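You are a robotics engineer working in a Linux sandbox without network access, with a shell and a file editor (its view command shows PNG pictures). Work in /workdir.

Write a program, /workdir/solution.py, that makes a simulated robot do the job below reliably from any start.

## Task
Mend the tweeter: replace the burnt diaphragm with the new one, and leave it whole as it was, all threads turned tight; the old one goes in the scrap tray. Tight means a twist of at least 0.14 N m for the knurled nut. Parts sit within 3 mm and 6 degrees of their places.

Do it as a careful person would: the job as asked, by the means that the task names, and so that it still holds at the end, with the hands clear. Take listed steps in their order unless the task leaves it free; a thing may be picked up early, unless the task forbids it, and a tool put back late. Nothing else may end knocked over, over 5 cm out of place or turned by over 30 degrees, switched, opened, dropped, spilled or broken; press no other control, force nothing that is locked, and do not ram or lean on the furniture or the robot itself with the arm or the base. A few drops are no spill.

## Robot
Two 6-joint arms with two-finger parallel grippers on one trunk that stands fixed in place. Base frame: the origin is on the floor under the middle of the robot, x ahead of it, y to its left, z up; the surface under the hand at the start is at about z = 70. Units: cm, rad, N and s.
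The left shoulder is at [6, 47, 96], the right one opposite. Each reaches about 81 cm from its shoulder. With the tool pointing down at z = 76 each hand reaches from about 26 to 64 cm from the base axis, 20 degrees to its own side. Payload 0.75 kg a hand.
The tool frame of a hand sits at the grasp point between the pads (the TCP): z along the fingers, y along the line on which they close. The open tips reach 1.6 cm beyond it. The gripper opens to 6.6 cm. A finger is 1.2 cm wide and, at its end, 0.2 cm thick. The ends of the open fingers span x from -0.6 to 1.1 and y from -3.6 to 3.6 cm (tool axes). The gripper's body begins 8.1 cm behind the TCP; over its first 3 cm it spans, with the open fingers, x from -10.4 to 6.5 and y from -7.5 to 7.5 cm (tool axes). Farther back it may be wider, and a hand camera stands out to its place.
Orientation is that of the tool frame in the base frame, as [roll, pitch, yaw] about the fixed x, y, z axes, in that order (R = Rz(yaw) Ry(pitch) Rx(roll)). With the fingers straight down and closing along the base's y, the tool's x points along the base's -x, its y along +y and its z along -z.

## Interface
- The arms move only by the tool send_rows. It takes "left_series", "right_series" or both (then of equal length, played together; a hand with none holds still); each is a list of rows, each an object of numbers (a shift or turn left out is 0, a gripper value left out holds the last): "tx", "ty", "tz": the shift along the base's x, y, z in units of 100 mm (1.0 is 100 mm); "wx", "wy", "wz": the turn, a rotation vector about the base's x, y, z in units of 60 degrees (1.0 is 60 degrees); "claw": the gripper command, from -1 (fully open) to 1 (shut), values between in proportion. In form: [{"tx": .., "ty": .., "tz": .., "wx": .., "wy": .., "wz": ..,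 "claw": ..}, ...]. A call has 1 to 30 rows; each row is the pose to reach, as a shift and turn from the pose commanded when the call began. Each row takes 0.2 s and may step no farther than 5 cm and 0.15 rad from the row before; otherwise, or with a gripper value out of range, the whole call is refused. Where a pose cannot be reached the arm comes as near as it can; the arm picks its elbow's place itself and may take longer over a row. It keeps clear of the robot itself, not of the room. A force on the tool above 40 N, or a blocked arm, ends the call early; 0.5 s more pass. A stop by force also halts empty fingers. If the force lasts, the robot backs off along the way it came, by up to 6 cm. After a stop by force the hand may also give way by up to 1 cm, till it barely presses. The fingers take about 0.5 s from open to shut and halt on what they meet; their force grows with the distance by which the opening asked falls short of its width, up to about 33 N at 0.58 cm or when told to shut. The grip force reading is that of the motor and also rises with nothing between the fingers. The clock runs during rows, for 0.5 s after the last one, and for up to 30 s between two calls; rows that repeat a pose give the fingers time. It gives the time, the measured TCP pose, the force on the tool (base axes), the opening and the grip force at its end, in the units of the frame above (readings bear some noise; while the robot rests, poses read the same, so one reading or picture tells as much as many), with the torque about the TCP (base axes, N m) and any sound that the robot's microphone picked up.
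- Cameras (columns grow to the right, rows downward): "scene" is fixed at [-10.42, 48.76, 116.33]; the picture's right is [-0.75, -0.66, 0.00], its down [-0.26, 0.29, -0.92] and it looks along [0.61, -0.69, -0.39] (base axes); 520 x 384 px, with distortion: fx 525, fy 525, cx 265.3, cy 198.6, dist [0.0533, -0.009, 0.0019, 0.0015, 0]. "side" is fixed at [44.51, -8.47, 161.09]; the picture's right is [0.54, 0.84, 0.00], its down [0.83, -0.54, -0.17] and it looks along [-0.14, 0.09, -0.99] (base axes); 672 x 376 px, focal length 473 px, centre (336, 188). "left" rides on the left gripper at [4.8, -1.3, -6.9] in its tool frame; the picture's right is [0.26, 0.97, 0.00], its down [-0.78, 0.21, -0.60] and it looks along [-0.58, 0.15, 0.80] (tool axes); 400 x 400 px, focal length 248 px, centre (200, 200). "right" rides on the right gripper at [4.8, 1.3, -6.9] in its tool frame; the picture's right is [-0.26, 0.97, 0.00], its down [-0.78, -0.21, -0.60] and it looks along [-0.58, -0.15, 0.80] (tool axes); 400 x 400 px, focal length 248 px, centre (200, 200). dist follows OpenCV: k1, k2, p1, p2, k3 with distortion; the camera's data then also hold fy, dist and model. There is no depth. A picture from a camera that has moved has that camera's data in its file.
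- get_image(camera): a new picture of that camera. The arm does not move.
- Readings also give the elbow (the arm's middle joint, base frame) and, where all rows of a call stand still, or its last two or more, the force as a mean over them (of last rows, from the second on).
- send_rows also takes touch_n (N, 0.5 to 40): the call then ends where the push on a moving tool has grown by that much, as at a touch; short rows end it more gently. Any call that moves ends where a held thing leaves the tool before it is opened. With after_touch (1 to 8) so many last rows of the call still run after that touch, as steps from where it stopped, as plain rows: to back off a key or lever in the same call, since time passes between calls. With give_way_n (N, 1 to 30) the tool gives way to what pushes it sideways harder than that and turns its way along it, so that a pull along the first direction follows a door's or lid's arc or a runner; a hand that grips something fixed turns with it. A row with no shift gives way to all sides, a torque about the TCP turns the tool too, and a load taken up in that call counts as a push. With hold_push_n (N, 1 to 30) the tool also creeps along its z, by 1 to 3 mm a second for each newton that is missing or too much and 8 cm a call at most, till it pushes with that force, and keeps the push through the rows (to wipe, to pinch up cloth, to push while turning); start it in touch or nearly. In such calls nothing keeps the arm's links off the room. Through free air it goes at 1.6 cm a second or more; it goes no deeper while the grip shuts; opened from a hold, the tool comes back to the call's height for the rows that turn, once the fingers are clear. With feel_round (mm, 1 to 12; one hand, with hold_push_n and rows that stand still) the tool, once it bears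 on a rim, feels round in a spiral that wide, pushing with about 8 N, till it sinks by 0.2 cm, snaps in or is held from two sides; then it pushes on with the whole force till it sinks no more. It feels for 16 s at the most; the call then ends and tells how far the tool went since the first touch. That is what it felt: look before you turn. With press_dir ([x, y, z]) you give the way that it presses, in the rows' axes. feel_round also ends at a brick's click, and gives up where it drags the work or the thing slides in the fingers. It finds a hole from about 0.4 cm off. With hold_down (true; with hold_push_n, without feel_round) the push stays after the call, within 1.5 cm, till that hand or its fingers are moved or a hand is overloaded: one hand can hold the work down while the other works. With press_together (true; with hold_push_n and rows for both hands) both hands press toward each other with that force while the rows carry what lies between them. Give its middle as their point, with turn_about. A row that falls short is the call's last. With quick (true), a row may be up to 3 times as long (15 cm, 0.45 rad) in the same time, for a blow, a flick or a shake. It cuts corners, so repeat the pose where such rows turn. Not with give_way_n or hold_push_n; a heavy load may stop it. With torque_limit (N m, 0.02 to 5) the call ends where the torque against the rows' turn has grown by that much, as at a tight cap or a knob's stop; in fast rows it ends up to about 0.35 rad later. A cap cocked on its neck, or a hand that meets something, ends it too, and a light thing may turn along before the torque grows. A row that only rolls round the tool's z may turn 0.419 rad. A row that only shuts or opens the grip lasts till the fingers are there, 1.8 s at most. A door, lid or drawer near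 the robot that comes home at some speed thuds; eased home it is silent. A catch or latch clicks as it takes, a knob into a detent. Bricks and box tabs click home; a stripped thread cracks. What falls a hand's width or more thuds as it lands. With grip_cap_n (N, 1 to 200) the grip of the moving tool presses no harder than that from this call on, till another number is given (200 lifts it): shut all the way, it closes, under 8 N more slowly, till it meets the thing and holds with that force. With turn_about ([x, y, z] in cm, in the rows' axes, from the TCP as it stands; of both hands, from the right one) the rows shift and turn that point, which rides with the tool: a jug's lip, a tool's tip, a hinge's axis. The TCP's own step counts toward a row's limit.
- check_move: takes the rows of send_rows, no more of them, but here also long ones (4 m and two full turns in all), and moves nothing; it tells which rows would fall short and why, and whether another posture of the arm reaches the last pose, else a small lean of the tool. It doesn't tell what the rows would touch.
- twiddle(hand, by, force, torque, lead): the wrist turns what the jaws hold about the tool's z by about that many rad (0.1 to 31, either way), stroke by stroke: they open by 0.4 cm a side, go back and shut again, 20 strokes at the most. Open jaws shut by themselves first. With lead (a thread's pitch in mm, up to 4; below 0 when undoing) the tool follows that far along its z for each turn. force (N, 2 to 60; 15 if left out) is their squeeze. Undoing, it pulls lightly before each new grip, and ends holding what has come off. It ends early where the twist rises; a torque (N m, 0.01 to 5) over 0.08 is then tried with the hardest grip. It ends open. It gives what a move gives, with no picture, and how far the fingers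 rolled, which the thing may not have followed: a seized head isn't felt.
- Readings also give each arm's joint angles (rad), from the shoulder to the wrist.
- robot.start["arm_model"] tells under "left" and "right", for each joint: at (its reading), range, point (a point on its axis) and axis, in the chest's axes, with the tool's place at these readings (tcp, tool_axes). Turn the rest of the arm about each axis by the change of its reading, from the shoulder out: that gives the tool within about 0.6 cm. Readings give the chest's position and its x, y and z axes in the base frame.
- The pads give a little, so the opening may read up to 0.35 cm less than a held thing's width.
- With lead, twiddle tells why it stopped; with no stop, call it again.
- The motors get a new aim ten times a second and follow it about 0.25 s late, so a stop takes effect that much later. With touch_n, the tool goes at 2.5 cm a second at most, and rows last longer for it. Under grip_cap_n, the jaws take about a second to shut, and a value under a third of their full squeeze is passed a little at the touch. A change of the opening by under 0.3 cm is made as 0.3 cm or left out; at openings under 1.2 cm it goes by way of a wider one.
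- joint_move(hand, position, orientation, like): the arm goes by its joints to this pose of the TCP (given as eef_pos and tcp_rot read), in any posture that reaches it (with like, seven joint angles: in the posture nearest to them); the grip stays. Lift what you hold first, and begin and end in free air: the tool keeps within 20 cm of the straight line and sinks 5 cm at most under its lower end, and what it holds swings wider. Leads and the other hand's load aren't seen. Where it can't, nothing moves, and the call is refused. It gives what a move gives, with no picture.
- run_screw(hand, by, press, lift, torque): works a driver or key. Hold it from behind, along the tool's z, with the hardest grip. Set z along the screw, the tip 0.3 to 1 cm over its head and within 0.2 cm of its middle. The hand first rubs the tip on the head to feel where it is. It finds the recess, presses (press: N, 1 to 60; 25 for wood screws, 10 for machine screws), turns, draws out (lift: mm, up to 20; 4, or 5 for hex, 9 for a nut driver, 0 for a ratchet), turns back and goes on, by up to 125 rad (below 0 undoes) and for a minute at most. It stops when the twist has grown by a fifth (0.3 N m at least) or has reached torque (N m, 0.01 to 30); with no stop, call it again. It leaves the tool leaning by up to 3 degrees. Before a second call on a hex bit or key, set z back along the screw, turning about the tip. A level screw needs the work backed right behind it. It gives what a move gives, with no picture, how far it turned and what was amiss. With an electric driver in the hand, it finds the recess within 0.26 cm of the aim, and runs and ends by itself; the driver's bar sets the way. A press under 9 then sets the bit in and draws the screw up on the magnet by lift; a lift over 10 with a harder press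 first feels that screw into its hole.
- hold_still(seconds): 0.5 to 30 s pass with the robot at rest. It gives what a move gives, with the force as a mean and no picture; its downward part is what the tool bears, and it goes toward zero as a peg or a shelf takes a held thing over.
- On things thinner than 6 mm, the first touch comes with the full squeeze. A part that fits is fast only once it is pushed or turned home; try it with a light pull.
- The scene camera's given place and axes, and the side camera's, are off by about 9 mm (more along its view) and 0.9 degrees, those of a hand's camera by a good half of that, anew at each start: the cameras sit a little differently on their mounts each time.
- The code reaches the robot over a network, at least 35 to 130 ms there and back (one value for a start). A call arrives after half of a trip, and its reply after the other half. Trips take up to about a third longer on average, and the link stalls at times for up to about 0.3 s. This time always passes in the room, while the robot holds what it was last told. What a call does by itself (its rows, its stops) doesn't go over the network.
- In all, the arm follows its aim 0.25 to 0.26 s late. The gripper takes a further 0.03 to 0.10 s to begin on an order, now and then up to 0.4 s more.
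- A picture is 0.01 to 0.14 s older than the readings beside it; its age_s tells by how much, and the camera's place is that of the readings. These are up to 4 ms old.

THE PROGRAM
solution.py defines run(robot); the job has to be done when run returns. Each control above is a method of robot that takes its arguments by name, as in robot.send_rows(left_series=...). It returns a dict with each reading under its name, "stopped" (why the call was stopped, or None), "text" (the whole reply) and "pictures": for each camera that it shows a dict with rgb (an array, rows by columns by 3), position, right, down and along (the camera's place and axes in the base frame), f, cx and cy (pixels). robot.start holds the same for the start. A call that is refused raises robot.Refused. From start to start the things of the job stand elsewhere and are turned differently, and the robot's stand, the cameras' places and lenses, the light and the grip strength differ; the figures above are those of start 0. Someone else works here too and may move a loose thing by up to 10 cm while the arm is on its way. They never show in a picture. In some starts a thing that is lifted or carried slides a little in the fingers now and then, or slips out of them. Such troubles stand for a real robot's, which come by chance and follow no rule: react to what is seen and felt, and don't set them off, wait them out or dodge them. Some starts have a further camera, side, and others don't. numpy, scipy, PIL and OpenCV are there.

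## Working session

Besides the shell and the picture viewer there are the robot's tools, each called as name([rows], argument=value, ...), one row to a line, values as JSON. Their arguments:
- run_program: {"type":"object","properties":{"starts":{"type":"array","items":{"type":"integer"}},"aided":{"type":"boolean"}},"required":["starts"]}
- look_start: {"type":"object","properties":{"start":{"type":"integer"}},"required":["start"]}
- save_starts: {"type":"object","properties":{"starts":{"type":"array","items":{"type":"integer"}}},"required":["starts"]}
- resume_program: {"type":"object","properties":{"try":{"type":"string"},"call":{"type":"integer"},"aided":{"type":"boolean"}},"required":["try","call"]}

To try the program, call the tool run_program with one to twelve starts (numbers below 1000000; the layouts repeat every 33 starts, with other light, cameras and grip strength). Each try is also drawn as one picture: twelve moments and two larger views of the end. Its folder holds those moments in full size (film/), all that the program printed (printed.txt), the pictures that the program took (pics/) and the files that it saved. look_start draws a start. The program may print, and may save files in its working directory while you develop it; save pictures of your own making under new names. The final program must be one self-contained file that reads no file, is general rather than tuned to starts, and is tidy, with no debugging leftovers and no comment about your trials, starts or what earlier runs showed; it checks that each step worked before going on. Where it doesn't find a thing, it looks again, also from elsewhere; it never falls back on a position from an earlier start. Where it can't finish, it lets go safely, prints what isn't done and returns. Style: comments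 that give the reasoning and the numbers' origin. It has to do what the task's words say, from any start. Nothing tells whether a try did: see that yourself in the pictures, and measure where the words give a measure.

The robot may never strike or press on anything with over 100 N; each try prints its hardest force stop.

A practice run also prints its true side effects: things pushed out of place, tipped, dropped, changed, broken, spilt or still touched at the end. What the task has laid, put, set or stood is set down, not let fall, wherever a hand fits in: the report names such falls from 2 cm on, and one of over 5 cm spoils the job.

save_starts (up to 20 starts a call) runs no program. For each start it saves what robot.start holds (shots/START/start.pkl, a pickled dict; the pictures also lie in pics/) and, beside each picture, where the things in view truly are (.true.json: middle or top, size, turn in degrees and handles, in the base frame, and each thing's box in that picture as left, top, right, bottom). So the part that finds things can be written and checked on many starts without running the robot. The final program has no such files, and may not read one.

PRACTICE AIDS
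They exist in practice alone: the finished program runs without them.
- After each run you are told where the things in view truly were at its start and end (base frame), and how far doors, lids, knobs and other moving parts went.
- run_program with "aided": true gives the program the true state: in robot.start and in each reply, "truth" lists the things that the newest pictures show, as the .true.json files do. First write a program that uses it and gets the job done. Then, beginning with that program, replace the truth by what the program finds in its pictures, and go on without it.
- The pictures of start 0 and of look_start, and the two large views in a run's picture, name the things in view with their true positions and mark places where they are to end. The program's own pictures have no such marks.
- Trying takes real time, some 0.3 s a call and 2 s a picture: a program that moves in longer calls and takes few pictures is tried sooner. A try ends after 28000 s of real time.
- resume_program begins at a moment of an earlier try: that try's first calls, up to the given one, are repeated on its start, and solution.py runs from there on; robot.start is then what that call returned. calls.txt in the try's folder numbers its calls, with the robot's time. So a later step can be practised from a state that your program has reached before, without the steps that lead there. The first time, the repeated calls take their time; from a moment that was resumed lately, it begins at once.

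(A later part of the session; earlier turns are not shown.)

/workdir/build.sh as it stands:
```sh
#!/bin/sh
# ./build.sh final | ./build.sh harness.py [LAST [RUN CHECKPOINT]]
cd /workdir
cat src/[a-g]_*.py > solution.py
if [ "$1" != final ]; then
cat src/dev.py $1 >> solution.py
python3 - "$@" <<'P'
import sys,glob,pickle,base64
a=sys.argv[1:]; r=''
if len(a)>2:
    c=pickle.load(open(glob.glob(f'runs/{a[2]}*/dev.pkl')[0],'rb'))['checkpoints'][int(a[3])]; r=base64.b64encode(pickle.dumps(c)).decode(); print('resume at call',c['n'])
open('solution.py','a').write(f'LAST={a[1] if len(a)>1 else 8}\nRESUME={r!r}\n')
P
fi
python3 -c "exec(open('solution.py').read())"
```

```bash
cd /workdir && cat src/d_arm.py; cat src/dev.py x3.py
```

```text
# ---------------------------------------------------------------- an arm

FULL_WIDTH = 6.6
LEAST_SLACK = 0.7      # cm short of full stretch, which leaves the elbow bent by 0.3 rad
SHOULDER, WRIST, ROLL = 1, [3, 4, 5], 5


def claw_for(width):
    return float(np.clip(1 - 2 * width / FULL_WIDTH, -1, 1))


class Arm:
    """One arm, moved by the true pose of its tool in the room.

    The readings are off by a steady error in each joint. Those errors, the robot's place
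    in the room and the camera's seat on its mount are the state of a Kalman filter that
    each picture of the magnet improves. Friction leaves each joint a dead band; it is fed
    forward, and what is left is learned from the readings.
    """

    def __init__(self, robot, side):
        self.robot, self.side = robot, side
        self.sign = 1 if side == "left" else -1
        self.chain = Chain(robot.start, side)
        self.read(robot.start)
        self.command = self.chain.forward(self.q)
        self.aim = self.q.copy()
        # Joint errors, base shift and yaw, twist of the camera, lean of the arm's mount.
        self.state = np.zeros(18)
        self.covariance = np.diag(np.r_[[0.035] * 6, 4.0, 4.0, 1.0, 0.06, [0.007] * 3, [0.4] * 3, 0.01, 0.01] ** 2)
        self.last_seen, self.fingers_seen = self.q.copy(), 0
        self.learned, self.kick = np.zeros((2, 6)), np.full(6, 0.005)
        s = -self.sign
        axes = np.array([[-0.256 * s, 0.967, 0], [-0.778, -0.207 * s, -0.597], [-0.578, -0.153 * s, 0.802]])
        self.nominal_mount = pose((4.8, 1.3 * s, -6.9), Rotation.from_matrix(axes.T).as_matrix())

    # ---- where the tool is

    def read(self, reply):
        """Joins the read angles and the read pose, whose angles scatter alike (0.6 mrad) and
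        whose place scatters by 0.12 mm. The pose alone says little about a stretched elbow."""
        self.reply = reply
        q = np.array(reply[self.side + "_joint angles"])[self.chain.used]
        R = Rotation.from_euler("xyz", reply[self.side + "_tcp_rot"]).as_matrix()
        T, J = self.chain.forward(q, True)
        weight = np.repeat([1, 0.0006 / 0.012], 3)
        error = weight * np.r_[turn_vector(R @ T[:3, :3].T), reply[self.side + "_eef_pos"] - T[:3, 3]]
        J = J * weight[:, None]
        self.q = q + np.linalg.solve(J.T @ J + np.eye(6), J.T @ error)
        self.width = float(reply[self.side + "_gripper_width"])

    def base(self, state=None):
        state = self.state if state is None else state
        return flat(*state[6:10]) @ turned(np.eye(4), (*state[16:], 0), self.chain.shoulder)

    def origin(self):
        """Where the robot stands in the room."""
        return self.state[6:9]

    def mount(self, state=None):
        state = self.state if state is None else state
        return twist(state[10:16]) @ self.nominal_mount

    def tool(self, state=None):
        state = self.state if state is None else state
        return self.base(state) @ self.chain.forward(self.q + state[:6])

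    def camera(self, state=None):
        return self.tool(state) @ self.mount(state)

    def joints_for(self, T, near):
        return self.chain.inverse(inv(self.base()) @ T, near, self.state[:6])

    def slack(self, T):
        """How much farther the wrist could stretch at a pose, or at each of many. Low down,
        the shoulder's stop keeps the upper arm from pointing at the wrist."""
        chain = self.chain
        wrist = apply(inv(self.base()), T[..., :3, 3] - chain.hand * T[..., :3, 2]) - chain.shoulder
        out, up = np.linalg.norm(wrist[..., :2], axis=-1), wrist[..., 2]
        # LEAST_SLACK alone keeps the shoulder 0.03 to 0.07 rad off its stop; 0.02 less will do.
        rise = np.maximum(np.arctan2(up, out), chain.least_rise - self.state[SHOULDER] - 0.02)
        return chain.fore - np.hypot(out - chain.upper * np.cos(rise), up - chain.upper * np.sin(rise))

    def roll_for(self, T):
        """How far the wrist is rolled, clockwise, at upright poses: it makes up the difference
        between the arm's heading and the tool's."""
        out = T[..., :2, 3] - apply(self.base(), self.chain.shoulder)[:2]
        return wrap(np.arctan2(out[..., 1], out[..., 0]) - np.arctan2(-T[..., 0, 1], T[..., 1, 1]))

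    def within_reach(self, T, pivot=None):
        """Leans a pose, about its fingertips or a pivot, till the elbow stays a little bent."""
        pivot = apply(T, (0, 0, TIP)) if pivot is None else pivot
        axis = np.cross(pivot - apply(self.base(), self.chain.shoulder), UP)
        for _ in range(200):
            if self.slack(T) > LEAST_SLACK:
                break
            T = turned(T, 0.003 * axis / np.linalg.norm(axis), pivot)
        return T

    def jacobian(self, point):
        """How the joints turn the tool and shift one of its points, in the room."""
        T, J = self.chain.forward(self.q + self.state[:6], True)
        J[3:] += np.cross(J[:3].T, T[:3, :3] @ point).T
        R = self.base()[:3, :3]
        return np.vstack([R @ J[:3], R @ J[3:]])

    # ---- seeing

    def picture(self):
        picture = Picture(self.robot.get_image(camera=self.side)["pictures"][self.side])
        picture.camera = self.camera()
        return picture

    def own_solids(self):
        return [apply(inv(self.mount()), solid) for solid in finger_solids(self.width)]

    def absorb(self, predict, fit_with, noise):
        """One step of the filter. predict gives a thing's pose in the camera's frame from a
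        state; fit_with fits it to the picture from that pose and its covariance."""
        prior = predict(self.state)
        H = np.array([untwist(inv(prior) @ predict(self.state + 1e-5 * e)) / 1e-5 for e in np.eye(len(self.state))]).T
        S = H @ self.covariance @ H.T + noise
        fit = fit_with(prior, S)
        if fit is not None:
            gain = self.covariance @ H.T @ np.linalg.inv(S)
            self.state = self.state + gain @ untwist(inv(prior) @ fit.pose)
            self.covariance = self.covariance - gain @ (S - fit.covariance) @ gain.T
        return fit

    def see_fingers(self, picture):
        """Finds the camera's seat from the outlines of the fingers."""
        table = finger_edges(self.width)

        def fit_with(prior, S):
            fits = [picture.fit(lambda eye: table, prior, S, start=start, reaches=reaches)
                    for start, reaches in (
                        (None, (4, 3, 2, 2)), (None, (25, 18, 12, 8, 5, 3, 2, 2)),
                        (picture.search(lambda eye: table, [prior], None, 30), (12, 8, 5, 3, 2, 2)))]
            best = max(fits, key=lambda fit: fit.share)
            return best if best.share > 0.7 else None

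        fit = self.absorb(lambda state: inv(self.mount(state)), fit_with, spread(2e-4, 0.003))
        self.fingers_seen += fit is not None
        return fit

    def doubt_magnet(self):
        """Work on the tweeter may shift it by 1 mm and turn it by a degree between its cleats."""
        swing = 0.015 * np.array([-self.state[7], self.state[6], 0, 1])
        self.covariance[6:10, 6:10] += np.outer(swing, swing) + np.diag([0.08, 0.08, 0, 0]) ** 2

    def see_magnet(self, picture, solids):
        """Corrects the arm's place from the magnet's edges; solids (room) may hide them."""
        # The links sag a little differently in each posture.
        moved = min(np.abs(self.q - self.last_seen)[:5].max(), 0.5)
        self.covariance[:6, :6] += np.eye(6) * (0.0003 + 0.004 * moved) ** 2

        def hidden_at(T):
            return picture.mask(self.own_solids() + [apply(T, solid) for solid in solids])

        def fit_with(prior, S):
            J = picture.trace(magnet_edges, prior, None)[3]
            if len(J) < 20:
                return None
            doubt = float(np.sqrt(np.einsum("pi,ij,pj->p", J, S, J).max()))
            start = prior
            if doubt > 2.5:
                starts = [prior @ flat(0, 0, z, yaw) for z in (0, -0.8, 0.8, -1.6, 1.6)
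                          for yaw in (0, -0.04, 0.04, -0.08, 0.08)][:25 if doubt > 6 else 1]
                start = picture.search(magnet_edges, starts, picture.mask(self.own_solids()),
                                       2 * int(min(1.5 * doubt, 25)))
                start = picture.fit(magnet_edges, prior, S, hidden_at(start), start, (8, 6, 4)).pose
            fit = picture.fit(magnet_edges, prior, S, hidden_at(start), start, (4, 3, 2, 2))
            return fit if fit.share > 0.75 and fit.count >= 20 else None

        # The read pose itself scatters by about 0.25 mm and 0.5 mrad.
        fit = self.absorb(lambda state: inv(self.camera(state)), fit_with, spread(5e-4, 0.025))
        if fit is not None:
            self.last_seen = self.q.copy()
            picture.camera = inv(fit.pose)
        return fit

    # ---- moving

    def band(self, q):
        """By how much each joint's command must lead it to turn it backward and forward.
        Measured with test moves; the shoulder's grows with the weight that it carries."""
        reach = np.linalg.norm((self.chain.forward(q)[:3, 3] - self.chain.shoulder)[:2])
        middle = np.array([0.5, -0.55 * reach, -4, 1, -1, 0])
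        half = np.array([2.5, 9 + 0.245 * reach, 8, 3, 4, 3])
        return np.array([middle - half, middle + half]) / 1000 + self.learned

    def send(self, rows, end, **options):
        """Sends rows that end at a commanded pose. A stop leaves the command at a pose that
        no reading tells, so it is then set anew, to where the arm rests."""
        self.read(self.robot.send_rows(**{self.side + "_series": rows}, **options))
        self.command = end
        if not self.reply["stopped"]:
            return True
        self.reset_command(self.chain.forward(self.q + self.band(self.q).mean(axis=0)))
        return False

    def play(self, aims, claw=None, **options):
        """Sends joint aims as rows, adding rows where a step would be too long."""
        poses, last = [], self.command
        for aim in aims:
            T = self.chain.forward(aim)
            step = untwist(inv(last) @ T)
            count = max(1, int(np.ceil(max(np.linalg.norm(step[:3]) / 0.145, np.linalg.norm(step[3:]) / 4.8))))
            poses += [between(last, T, k / count) for k in range(1, count + 1)]
            last = T
        for first in range(0, len(poses), 30):
            rows = []
            for T in poses[first:first + 30]:
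                shift = (T[:3, 3] - self.command[:3, 3]) / 10
                spin = turn_vector(T[:3, :3] @ self.command[:3, :3].T) / (np.pi / 3)
                row = dict(zip(("tx", "ty", "tz", "wx", "wy", "wz"), map(float, np.r_[shift, spin])))
                if claw is not None:
                    row["claw"] = float(claw)
                rows.append(row)
            if not self.send(rows, T, **options):
                return False
        self.aim = np.array(aims[-1])
        return True

    def roll(self, *steps, pace=0.41, **options):
        """Works the wrist's roll and the jaws alone. Each step is an angle to roll to
        (clockwise from above, by pace a row) and an opening that the jaws take first."""
        rows, first = [], self.chain.clockwise * self.aim[ROLL]
        angle = first
        for goal, width in steps:
            for at in np.linspace(angle, goal, int(np.ceil(abs(goal - angle) / pace)) + 1):
                spin = self.command[:3, 2] * (at - first) / (np.pi / 3)
                rows.append(dict(zip(("wx", "wy", "wz", "claw"), map(float, np.r_[spin, claw_for(width)]))))
            angle = goal
        self.aim[ROLL] = self.chain.clockwise * angle
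        return self.send(rows, self.command @ pose(R=turn(UP * (angle - first))), **options)

    def rolled(self):
        return self.chain.clockwise * self.q[ROLL]

    def twist_felt(self):
        """The torque that resists a clockwise roll."""
        return -float(self.chain.forward(self.q)[:3, 2] @ self.reply[self.side + "_wrist_torque"])

    def reset_command(self, T):
        """Goes to a pose of the base frame by joint_move, which leaves the command known."""
        like = np.zeros(7)
        self.aim = self.chain.inverse(T, self.q)
        like[self.chain.used] = self.aim
        self.read(self.robot.joint_move(hand=self.side, position=T[:3, 3].tolist(), like=like.tolist(),
                                        orientation=Rotation.from_matrix(T[:3, :3]).as_euler("xyz").tolist()))
        self.command = T

    def follow(self, path, claw=None, free=True):
        """Leads the joints along a path, each from the side of its band that it goes to."""
        before = self.q.copy()
        points = np.array([before] + list(path))
        way, aims = np.zeros(6), []
        for k in range(1, len(points)):
            # A joint turns round only for more than its stick-slip of some 2 mrad.
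            ahead = points[min(k + 2, len(points) - 1)] - points[k - 1]
            way = np.where(np.abs(ahead) > 0.002, np.sign(ahead), way)
            band = self.band(points[k])
            aims.append(points[k] + band.mean(axis=0) + way * (band[1] - band[0]) / 2)
        if not self.play(aims + aims[-1:], claw):
            return False
        if free:
            for j in np.flatnonzero(way):
                miss = points[-1, j] - self.q[j]
                if way[j] * (self.q[j] - before[j]) > 0.003 or way[j] * miss > 0.003:
                    self.learned[int(way[j] > 0), j] += 0.5 * np.clip(miss, -0.015, 0.015)
                    self.learned[int(way[j] < 0), j] += 0.2 * np.clip(miss, -0.015, 0.015)
            self.learned = np.clip(self.learned, -0.025, 0.025)
        return True

    def route(self, goals, speed):
        """Joint angles along straight lines through these poses, by speed cm a row."""
        path, start, q = [], self.tool(), self.q
        for goal in map(self.within_reach, goals):
            end = q
            for share in (0.5, 1):
                end = self.joints_for(between(start, goal, share), end)
            detour = np.eye(6)[ROLL] * (wrap(end[ROLL]) - end[ROLL])
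            count = int(np.ceil(max(np.linalg.norm(goal[:3, 3] - start[:3, 3]) / speed,
                                    np.abs(end + detour - q).max() / 0.13, 1)))
            for share in np.arange(1, count + 1) / count:
                q = self.joints_for(self.within_reach(between(start, goal, share)), q)
                path.append(q + share * detour)
            # A repeated row keeps the lagging arm from cutting the corner.
            path.append(path[-1])
            start, q = goal, path[-1]
        return path[:-1]

    def sweep(self, start, goal):
        """Poses, about 1 cm or 0.15 rad apart, that the tool passes between two."""
        rolls = self.roll_for(np.array([start, goal]))
        detour = rolls[1] - rolls[0] - wrap(rolls[1] - rolls[0])
        count = int(max(np.linalg.norm((goal - start)[:3, 3]), abs(rolls[1] - rolls[0]) / 0.15)) + 2
        return [between(start, goal, share) @ flat(0, 0, 0, share * detour) for share in np.linspace(0, 1, count)]

    def move(self, *goals, speed=2.5, claw=None, free=True):
        return self.follow(self.route(goals, speed), claw, free)

    def nudge(self, change):
        """Turns joints by a few mrad. A short kick breaks the static friction; after it each
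        command rests in the middle of its band, where the joint doesn't creep."""
        band = self.band(self.q)
        half = (band[1] - band[0]) / 2
        goal, way = self.q + change, np.sign(change)
        rest = goal + band.mean(axis=0)
        self.play([rest + way * (half + self.kick), rest + way * half * 0.6])
        self.kick = np.clip(self.kick + 0.6 * way * (goal - self.q), -0.003, 0.012)

    def miss(self, goal, point, landing):
        """The turn and shift that a point of the tool lacks. With a landing height it is
        judged where the shoulder alone would bring it down to that height."""
        T = self.tool()
        at, wanted = apply(T, point), apply(goal, point)
        if landing is not None:
            arc = self.jacobian(point)[3:, SHOULDER]
            at[:2] += arc[:2] / arc[2] * (landing - at[2])
        return np.r_[turn_vector(goal[:3, :3] @ T[:3, :3].T), wanted - at]

    def settle(self, goal, point=(0, 0, TIP), side=0.07, height=0.15, yaw=0.03, landing=None, tries=16):
        """Brings a point of the tool to its place at goal, within these bounds. The whole arm
        comes to some mm; the shoulder then sets the height, and the wrist, whose friction is
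        least, does the rest."""
        point = np.array(point, float)
        goal = self.within_reach(goal, apply(goal, point))
        for _ in range(tries):
            miss = self.miss(goal, point, landing)
            off = np.linalg.norm(miss[3:5])
            if abs(miss[5]) > 0.8 or np.linalg.norm(miss[:2]) > 0.025 or off > 0.45:
                aside = self.miss(goal, point, None)[3:] - miss[3:]
                self.move(shifted(goal, -aside), speed=0.8)
            elif abs(miss[5]) > height:
                self.follow([self.q + np.eye(6)[SHOULDER] * miss[5] / self.jacobian(point)[5, SHOULDER]])
            elif off > side or abs(miss[2]) > yaw:
                J = self.jacobian(point)[[2, 3, 4]][:, WRIST]
                change = np.zeros(6)
                change[WRIST] = np.linalg.solve(J, miss[[2, 3, 4]])
                least = np.array([0.6 * side / self.chain.hand] * 2 + [0.6 * yaw])
                change[WRIST] *= np.abs(change[WRIST]) > least
                self.nudge(change)
            else:
                return True
        return False

    def sink(self, depth, point=(0, 0, TIP)):
        """Lowers the tool by the shoulder alone, along an arc that miss() foresees."""
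        band = self.band(self.q)
        change = -depth / self.jacobian(np.array(point, float))[5, SHOULDER]
        first = self.q + band.mean(axis=0)
        first[SHOULDER] = self.q[SHOULDER] + band[1, SHOULDER]
        count = max(2, int(depth / 0.2))
        self.play([first + np.eye(6)[SHOULDER] * change * min(k / count, 1) for k in range(count + 2)])

    def rest(self, width=None):
        """Takes all push off the joints, so that the arm stays where it is; may set the opening."""
        rest = self.q + self.band(self.q).mean(axis=0)
        self.play([rest] * (1 if width is None else 3), None if width is None else claw_for(width))

    def land(self, goal):
        """Lowers what is held till it bears: the soft arm then stays above its aim, and
        pushes with some 15 N for each cm."""
        for depth in (0.25, 0.5, 0.75):
            self.move(raised(goal, -depth), speed=0.3, free=False)
            if self.tool()[2, 3] > goal[2, 3] - depth + 0.22:
                return



# ---- development wrapper
import pickle, time, os, base64, copy, traceback
np.set_printoptions(precision=2,suppress=True,linewidth=200)
DEV=dict(pics=[],calls=[],n=0,truth={},checkpoints={})
import builtins
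LOG=open('log.txt','w') if __name__!='__main__' else None
def print(*a):
    builtins.print(*a,file=LOG,flush=True)
    if not str(a[0]).startswith((' ','#','=','fingers')): builtins.print(*a)
class Proxy:
    def __init__(s,r): s.r=r; s.start=r.start; s.note(r.start); s.Refused=r.Refused
    def note(s,o):
        seen={}
        for t in o.get('truth') or []:
            if 'centre' in t: seen.setdefault(t['name'],[]).append(t)
        DEV['truth'].update(seen); DEV['time']=o.get('time') or DEV.get('time'); DEV['fresh']=set(seen)
    def __getattr__(s,name):
        f=getattr(s.r,name)
        def g(**k):
            o=f(**k); DEV['n']+=1; s.note(o)
            if name!='get_image':
                if o.get('stopped'): print(f'   #{DEV["n"]} t={o["time"]} STOPPED',o['stopped'][:150])
                snd=[l for l in o['text'].split('\n') if 'sound' in l.lower() or 'hear' in l.lower() or 'microph' in l.lower()]
                if snd: print(f'   #{DEV["n"]} t={o["time"]} SOUND',snd)
            return o
        return g
def true_pose(thing,near=None):
    T=DEV['truth']; n={'cover':'black back cover'}.get(thing.name,'knurled nut' if 'nut' in thing.name else thing.name)
    if n not in T or 'driver magnet' not in T: return None
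    m=T['driver magnet'][0]; M=flat(*m['centre'][:2],71.2,np.radians(m['yaw']+90))
    c=[(inv(M)@flat(*t['centre'][:2],t['centre'][2]-t['size'][2]/2,np.radians(t['yaw']+90)),t['tilt']) for t in T[n]]
    return min(c,key=lambda x:np.linalg.norm((x[0]-near)[:3,3])) if near is not None else c[0]
def fmt(T): return f"{T[:3,3]} y{np.degrees(yaw_of(T)):.1f} t{np.degrees(tilt_of(T)):.1f}"
def versus(thing,T):
    t=true_pose(thing,T)
    return '' if t is None else f" true {t[0][:3,3]} y{np.degrees(yaw_of(t[0])):.0f} t{t[1]}"
def rd(A):
    r=A.reply; s=A.side
    return f"tool {A.tool()[:3,3]} w{A.width} g{r[s+'_grip_force']} F{r[s+'_wrist_force']} M{r[s+'_wrist_torque']} lag{np.round(1000*(A.aim-A.q)).astype(int)}"
def near_nut(A):
    t=true_pose(DEV['job'].room.nuts[0],A.tool())
    return '' if t is None else f"nut {t[0][:3,3]} y{np.degrees(yaw_of(t[0])):.0f} t{t[1]}"+('' if 'knurled nut' in DEV['fresh'] else ' stale')
def hd(): return f"#{DEV['n']} t={DEV['time']}"
def patch(cls,name):
    def deco(f):
        old=getattr(cls,name,None); setattr(cls,name,lambda s,*a,**k:f(old,s,*a,**k))
    return deco
@patch(Arm,'picture')
def _(old,s):
    p=old(s); p.fits=[]; p.id=len(DEV['pics'])
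    DEV['pics'].append(dict(rgb=p.rgb,side=s.side,q=s.q.copy(),state=s.state.copy(),cov=s.covariance.copy(),width=s.width,camera=p.camera.copy(),mount=s.mount(),fits=p.fits,t=s.reply['time'],call=DEV['n'],truth=copy.deepcopy(DEV['truth']),
        things=[(t.name,t.place,None if t.pose is None else t.pose.copy()) for t in DEV['job'].room.things],f=p.f,centre=p.centre))
    return p
@patch(Picture,'fit')
def _(old,s,model,prior,cov,hidden=None,*a,**k):
    f=old(s,model,prior,cov,hidden,*a,**k)
    if hasattr(s,'fits'): s.fits.append(dict(name=getattr(model,'__name__','?'),T=f.pose,prior=prior,cov=cov,share=f.share,count=f.count,px=s.trace(model,f.pose,hidden)[0].astype(np.float32)))
    return f
@patch(Arm,'play')
def _(old,s,aims,claw=None,**k):
    r=old(s,aims,claw,**k)
    DEV['calls'].append(dict(side=s.side,t=s.reply['time'],q=s.q.copy(),aim=s.aim.copy(),tool=s.tool(),width=s.width,n=len(aims),learned=s.learned.copy(),call=DEV['n']))
    return r
@patch(Arm,'roll')
def _(old,s,*a,**k):
    r=old(s,*a,**k); print(f'   {hd()} roll {s.rolled():.3f}',rd(s),near_nut(s)); return r
@patch(Arm,'reset_command')
def _(old,s,*a,**k):
    b=s.tool(); r=old(s,*a,**k); print(f'   {hd()} reset moved {(s.tool()-b)[:3,3]}',rd(s)); return r
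@patch(Arm,'sink')
def _(old,s,*a,**k):
    r=old(s,*a,**k); print(f'   {hd()} sink {a[0]:.2f}',rd(s)); return r
@patch(Arm,'move')
def _(old,s,*a,**k):
    r=old(s,*a,**k)
    if not k.get('free',True): print(f'   {hd()} push to {a[-1][:3,3]}',rd(s))
    return r
@patch(Arm,'rest')
def _(old,s,w=None,**k):
    r=old(s,w,**k)
    if w==0: print(f'   {hd()} shut',rd(s))
    return r
@patch(Arm,'see_magnet')
def _(old,s,picture,solids):
    c=s.camera(); f=old(s,picture,solids)
    if f is None:
        if picture.fits: print(f'   {hd()} pic {picture.id} {s.side[0]} magnet not seen',[(round(x["share"],2),x['count']) for x in picture.fits if x['name']=='magnet_edges'])
    else:
        d=picture.camera@inv(c); DEV['pics'][picture.id]['camera']=picture.camera.copy()
        print(f'   {hd()} pic {picture.id} {s.side[0]} magnet {f.share:.2f}/{f.count} innov mm',np.round(10*(apply(d,s.tool()[:3,3])-s.tool()[:3,3]),1),'deg',np.round(np.degrees(turn_vector(d[:3,:3])),1))
    return f
@patch(Arm,'settle')
def _(old,s,goal,point=(0,0,TIP),*a,**k):
    n=DEV['n']; r=old(s,goal,point,*a,**k); point=np.array(point,float); m=s.miss(s.within_reach(goal,apply(goal,point)),point,k.get('landing'))
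    if DEV['n']>n: print(f'   {hd()} settle {r} calls {DEV["n"]-n} miss mm',np.round(10*m[3:],1),'deg',np.round(np.degrees(m[:3]),1))
    return r
@patch(Job,'measure')
def _(old,s,arm,picture,thing,expected,*a,**k):
    n=len(picture.fits); T=old(s,arm,picture,thing,expected,*a,**k)
    print(f'   {hd()} pic {picture.id} {thing.name} ({thing.place})',' '.join(f"{x['share']:.2f}/{x['count']}" for x in picture.fits[n:]),'NOT SEEN at '+fmt(expected) if T is None else fmt(T)+f' d{(T-expected)[:3,3]}',versus(thing,expected))
    return T
@patch(Room,'plan')
def _(old,s,arms,thing,place):
    r=old(s,arms,thing,place); print(f' {hd()} PLAN {thing.name} {place}: {r[0].side} grasp yaw {np.degrees(yaw_of(thing.pose@thing.kind.grasps[r[1]])):.0f} lean {180-np.degrees(tilt_of(thing.kind.grasps[r[1]])):.0f} -> {fmt(r[2])} {r[3]}'); return r
def checkpoint(job,k):
    rb=job.arms[0].robot
    for a in job.arms: a.robot=None; a.reply={x:y for x,y in a.reply.items() if x!='pictures'}
    def plain(o): return {x:y for x,y in o.__dict__.items() if x not in('chain','kind','arm')}
    DEV['checkpoints'][k]=copy.deepcopy(dict(k=k,n=DEV['n'],truth=DEV['truth'],arms=[plain(a) for a in job.arms],things=[plain(t) for t in job.room.things],working=job.working and job.arms.index(job.working),
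        extra={x:y for x,y in job.__dict__.items() if x not in('robot','arms','room','working')},start={x:y for x,y in rb.start.items() if x!='pictures'}))
    for a in job.arms: a.robot=rb
    print(f'=== checkpoint {k} at call {DEV["n"]} t={DEV["time"]}')
def restore(robot):
    c=pickle.loads(base64.b64decode(RESUME)); robot.start=c['start']; job=Job(robot); DEV['n']=c['n']; DEV['truth']={**c['truth'],**DEV['truth']}
    for a,d in zip(job.arms,c['arms']): a.__dict__.update(d); a.robot=robot
    for t,d in zip(job.room.things,c['things']): t.__dict__.update(d)
    job.__dict__.update(c['extra']); job.working=None if c['working'] is None else job.arms[c['working']]
    return job,c['k']
@patch(Job,'twist_nut')
def _(old,s,arm,nut):
    out=[]; tf=arm.twist_felt
    def f():
        v=tf(); t=true_pose(nut,nut.seat); out.append(f"{v:.2f}"+('' if t is None else f"/{np.degrees(yaw_of(t[0])):.0f}")); return v
    arm.twist_felt=f
    try: r=old(s,arm,nut)
    finally: del arm.twist_felt
    print(' TWIST',nut.name,arm.side,' '.join(out),f'-> {r:.2f}'); DEV.setdefault('tw',[]).append(f"{nut.name[0]}{r:.2f}"); return r
@patch(Job,'steps')
def _(old,s):
    out=[]
    for k,(name,f) in enumerate(old(s)):
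        def g(k=k,f=f): checkpoint(s,k); f()
        out.append((name,g))
    return out[DEV.get('first',0):LAST]
_run=run; _Job=Job
def run(robot):
    global Job
    robot=Proxy(robot)
    try:
        if RESUME: job,DEV['first']=restore(robot)
        else: job=_Job(robot)
        DEV['job']=job; Job=lambda robot: job
        _run(robot); print('end',DEV['time'],*DEV.get('tw',[]))
    except Exception: print(traceback.format_exc()[-700:])
    finally: Job=_Job; DEV.pop('job',0); pickle.dump(DEV,open('dev.pkl','wb'))
```

```bash
cd /workdir && ./build.sh x3.py 11 && tail -3 solution.py && nproc && (OMP_NUM_THREADS=1 timeout 560 python3 plantest.py 1 > v/pt1.txt 2>&1 & OMP_NUM_THREADS=1 timeout 560 python3 plantest.py 2 > v/pt2.txt 2>&1 & wait) ; tail -15 v/pt1.txt v/pt2.txt
```

```text
    finally: Job=_Job; DEV.pop('job',0); pickle.dump(DEV,open('dev.pkl','wb'))
LAST=11
RESUME=''
2tail: option used in invalid context -- 1
```

```bash
cd /workdir && tail -n 15 v/pt1.txt; tail -n 15 v/pt2.txt; cat plantest.py
```

```text
18 1 [38.5  3. ] rig:r(1,-10,-0)s3.2 lef:l(-8,18,-0)s7.4 cov:l(-10,10,-0)s4.7 bur:ls4.5 new:rs2.1L5 cov:ls4.7 rig:rs3.2 lef:ls7.4 19s
19 1 [43.5  3. ] rig:r(-0,-10,-0)s0.5 lef:l(-8,16,-0)s4.6 cov:l(-10,8,-0)s2.0 bur:ls2.3 new:r(-10,-2,-0)s4.8 new:ls2.3 cov:ls2.0 rig:rs0.5 lef:ls4.6 23s
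20 1 [43.5 -2. ] rig:r(4,-8,-0)s4.1 lef:l(-8,12,-0)s0.2 cov:r(-9,-8,180)s2.0 bur:r(-10,4,180)s1.8 bur:ls5.3 new:rs1.8 cov:rs2.0 rig:rs4.1 lef:ls0.2 16s
21 1 [38.5 -2. ] rig:r(0,-10,-0)s6.9 lef:l(-9,20,-0)s3.2 cov:r(-7,-12,-30)s4.2 bur:ls2.2L5 new:rs4.0 cov:rs4.2 rig:rs6.9 lef:ls3.2 21s
22 1 [33.5  3. ] rig:r(4,-10,-0)s5.3 lef:l(-6,8,-0)s11.5 cov:r(-4,-10,-90)s2.3 bur:ls8.4 new:rs2.2 cov:rs2.3 rig:rs5.3 lef:ls11.5 17s
23 1 [43.5  8. ] rig:l(-8,14,-0)s3.8 lef:l(-9,20,-0)s8.1 cov:l(-9,6,-0)s5.6 bur:ls5.5 new:r(-8,-10,180)s2.9 new:ls2.3 cov:ls5.6 rig:ls3.8 lef:ls8.1 23s
24 1 [38.5 -2. ] rig:r(3,-10,-0)s7.0 lef:l(-8,14,-0)s3.4 cov:r(-5,-12,-60)s4.2 bur:ls2.4L5 new:rs4.1 cov:rs4.2 rig:rs7.0 lef:ls3.4 21s
25 1 [43.5 -2. ] rig:r(-0,-18,-0)s2.5 lef:l(-8,10,-0)s1.1 cov:r(3,-12,180)s1.7L5 bur:ls1.5L9 new:rs1.5L5 cov:rs1.7L5 rig:rs2.5 lef:ls1.1 26s
26 1 [33.5 -2. ] rig:r(1,-10,-0)s10.1 lef:r(-5,-20,-0)s5.0 cov:r(-7,-10,-90)s7.1 bur:ls4.2 new:rs6.9 cov:rs7.1 rig:rs10.1 lef:rs5.0 13s
27 1 [43.5 -2. ] rig:r(-9,-16,-0)s3.0 lef:l(-8,10,-0)s1.3 cov:r(-9,-8,180)s2.1L5 bur:ls1.6L9 new:rs1.5L5 cov:rs2.1L5 rig:rs3.0 lef:ls1.3 27s
28 1 [43.5  3. ] rig:l(-8,14,-0)s-0.2 lef:l(-9,20,-0)s4.4 cov:l(-9,6,180)s2.3 bur:ls2.2 new:r(-10,-4,180)s5.5 new:ls2.2 cov:ls2.3 rig:ls-0.2 lef:ls4.4 24s
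29 1 [43.5 -2. ] rig:r(-8,-18,-0)s3.5 lef:l(-8,12,-0)s0.7 cov:r(-8,-10,180)s1.3 bur:ls2.1L15 new:rs2.5L5 cov:rs1.3 rig:rs3.5 lef:ls0.7 21s
30 1 [43.5  3. ] rig:r(-0,-10,-0)s0.5 lef:l(-8,16,-0)s4.7 cov:l(-10,8,-0)s2.1 bur:ls2.4 new:r(-10,-2,-0)s4.7 new:ls2.4 cov:ls2.1 rig:rs0.5 lef:ls4.7 25s
31 1 [43.5 -2. ] rig:r(-7,-8,-0)s4.3 lef:l(-8,12,-0)s0.2 cov:r(0,-10,90)s2.2 bur:ls2.0L15 new:rs2.1 cov:rs2.2 rig:rs4.3 lef:ls0.2 34s
32 1 [33.5  3. ] rig:r(-5,-8,-0)s6.0 lef:l(-6,8,-0)s10.5 cov:r(-6,-18,-90)s3.0 bur:ls7.5 new:rs2.9 cov:rs3.0 rig:rs6.0 lef:ls10.5 17s
18 2 [38.5  3. ] rig:r(2,-10,-0)s3.1 lef:l(-8,18,-0)s7.9 cov:l(-10,10,-0)s5.2 bur:ls5.1 new:rs2.0L5 cov:ls5.2 rig:rs3.1 MOVED(-9,14) lef:ls7.9 19s
19 2 [43.5  3. ] rig:l(-8,14,-0)s1.3 lef:l(-9,20,-0)s5.9 cov:l(-9,6,-0)s3.3 bur:ls3.2 MOVED(-7,-18) new:r(-10,-6,-0)s7.0 new:ls2.7 cov:ls3.3 rig:ls1.3 lef:ls5.9 24s
20 2 [43.5 -2. ] rig:r(4,-8,-0)s3.8 lef:l(-8,12,-0)s0.3 cov:r(-9,-8,180)s1.6 bur:ls2.2L15 MOVED(-1,-17) new:rs2.3L5 cov:rs1.6 rig:rs3.8 lef:ls0.3 16s
21 2 [38.5 -2. ] rig:r(0,-10,-0)s7.3 lef:l(-10,20,-0)s3.5 cov:r(-7,-12,-30)s4.5 bur:ls2.0L5 new:rs4.4 cov:rs4.5 MOVED(-4,-9) rig:rs7.3 lef:ls3.5 20s
22 2 [33.5  3. ] rig:r(4,-10,-0)s6.1 lef:l(-7,8,-0)s10.5 cov:r(-4,-10,-90)s3.1 bur:ls7.5 MOVED(-4,-18) new:rs3.0 cov:rs3.1 rig:rs6.1 lef:ls10.5 16s
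23 2 [43.5  8. ] rig:l(-8,14,-0)s3.6 lef:l(-9,20,-0)s8.0 cov:l(-9,6,-0)s5.5 bur:ls5.3 new:r(-9,-8,180)s3.3 new:ls3.5 cov:ls5.5 rig:ls3.6 MOVED(-7,17) lef:ls8.0 23s
24 2 [38.5 -2. ] rig:r(3,-10,-0)s7.1 lef:l(-8,14,-0)s3.5 cov:r(-5,-12,-60)s4.4 bur:ls2.0L5 new:rs4.2 cov:rs4.4 MOVED(2,-13) rig:rs7.1 lef:ls3.5 21s
25 2 [43.5 -2. ] rig:r(-0,-18,-0)s4.0 lef:l(-8,12,-0)s0.8 cov:r(3,-12,180)s1.9 bur:ls2.2L15 MOVED(-6,-9) new:rs1.8 cov:rs1.9 rig:rs4.0 lef:ls0.8 17s
26 2 [33.5 -2. ] rig:r(-5,-8,-0)s10.9 lef:r(-5,-20,-0)s5.8 cov:r(2,-10,60)s8.0 bur:ls3.6 MOVED(-8,-12) TROUBLE no hand can bring the new diaphragm on the studs 18s
27 2 [43.5 -2. ] rig:r(-8,-18,-0)s4.8 lef:l(-8,12,-0)s1.9 cov:r(-9,-10,-0)s2.2 bur:ls2.1L9 new:rs2.0 cov:rs2.2 rig:rs4.8 lef:ls1.9 16s
28 2 [43.5  3. ] rig:r(-0,-16,-0)s0.5 lef:l(-8,16,-0)s4.2 cov:l(-10,8,180)s2.0 bur:ls1.9 new:rs1.9L15 cov:ls2.0 rig:rs0.5 MOVED(-9,12) lef:ls4.2 21s
29 2 [43.5 -2. ] rig:r(-8,-18,-0)s4.2 lef:l(-8,12,-0)s0.8 cov:r(-8,-10,180)s2.1 bur:ls2.2L15 new:rs1.9 cov:rs2.1 rig:rs4.2 MOVED(-7,7) lef:ls0.8 21s
30 2 [43.5  3. ] rig:l(-8,16,-0)s0.6 lef:l(-10,20,-0)s5.2 cov:l(-10,8,-0)s2.6 bur:ls2.5 new:r(-10,-6,-0)s7.6 new:ls2.2 MOVED(-9,4) cov:ls2.6 rig:ls0.6 lef:ls5.2 39s
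31 2 [43.5 -2. ] rig:r(-7,-8,-0)s4.7 lef:l(-8,14,-0)s1.2 cov:r(0,-10,-90)s2.2 bur:ls1.6L9 new:rs2.0 cov:rs2.2 rig:rs4.7 MOVED(-9,21) lef:ls1.2 33s
32 2 [33.5  3. ] rig:l(-5,-8,-0)s3.1 lef:l(-6,8,-0)s11.5 cov:r(-5,-18,-90)s3.3 bur:ls8.4 new:rs3.2 MOVED(-6,-14) cov:rs3.3 rig:ls3.1 lef:ls11.5 10s
import pickle,json,glob,sys,time,numpy as np
from multiprocessing import Pool
for f in ('a_head','b_shapes','c_vision','d_arm','e_room'): exec(open(f'src/{f}.py').read())
np.set_printoptions(precision=1,suppress=True,linewidth=200)
class R: pass
def one(a):
    s,seed=a; rng=np.random.default_rng(seed*100+s)
    r=R(); r.start=pickle.load(open(f'shots/{s}/start.pkl','rb')); T={}
    for f in glob.glob(f'shots/{s}/pics/*.true.json'): T.update({t['name']:t for t in json.load(open(f))['things']})
    c=np.array(T['driver magnet']['centre']);c[2]=71.2
    arms=[Arm(r,'right'),Arm(r,'left')]
    for a in arms: a.state[6:9]=-c+(seed>0)*rng.normal(0,.4,3)
    room=Room()
    for th,n in ((room.tray,'scrap tray'),(room.new,'new diaphragm')):
        th.rest=flat(*(np.array(T[n]['centre'])-c)[:2],0,np.radians(T[n]['yaw']+90))
    t0=time.time(); out=[]
    seq=[(n,ASIDE) for n in room.nuts]+[(room.cover,ASIDE),(room.burnt,IN_TRAY),(room.new,STUDS),(room.cover,STUDS)]+[(n,STUDS) for n in room.nuts]
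    when=rng.integers(3,8) if seed>1 else -1
    try:
      for i,(th,pl) in enumerate(seq):
        if i==when:
            mv=room.tray if i==3 else th
            for _ in range(200):
                d=rng.uniform(3,10); an=rng.uniform(0,6.28); P=shifted(mv.pose,(d*np.cos(an),d*np.sin(an),0))
                pts=apply(P,mv.kind.foot)
                if room.gap(pts,np.array([-99,0,0]),[mv])>0.5 and on_board(pts[:,0],pts[:,1]).all(): mv.rest=P; out.append(f'MOVED({P[0,3]:.0f},{P[1,3]:.0f})'); break
        for k in range(4):
            arm,g,tg,at=room.plan(arms,th,pl); g=th.kind.grasps[g]
            sl=min(arm.slack(th.pose@g),arm.slack(tg@g)); lean=np.degrees(np.pi-tilt_of(g))
            out.append(f"{th.name[:3]}:{arm.side[0]}"+(f"({tg[0,3]:.0f},{tg[1,3]:.0f},{np.degrees(yaw_of(tg)):.0f})" if at==ASIDE else '')+f"s{sl:.1f}"+(f"L{lean:.0f}" if lean>1 else ''))
            th.lies(tg,at)
            if at==pl: break
        else: out.append('TROUBLE loop')
    except Trouble as e: out.append('TROUBLE '+str(e))
    return f"{s} {seed} {c[:2]} {' '.join(out)} {time.time()-t0:.0f}s"
if __name__=='__main__':
    seeds=list(map(int,sys.argv[1:]))
    with Pool() as p:
        for l in p.imap(one,[(s,k) for k in seeds for s in range(33)]): print(l,flush=True)
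```

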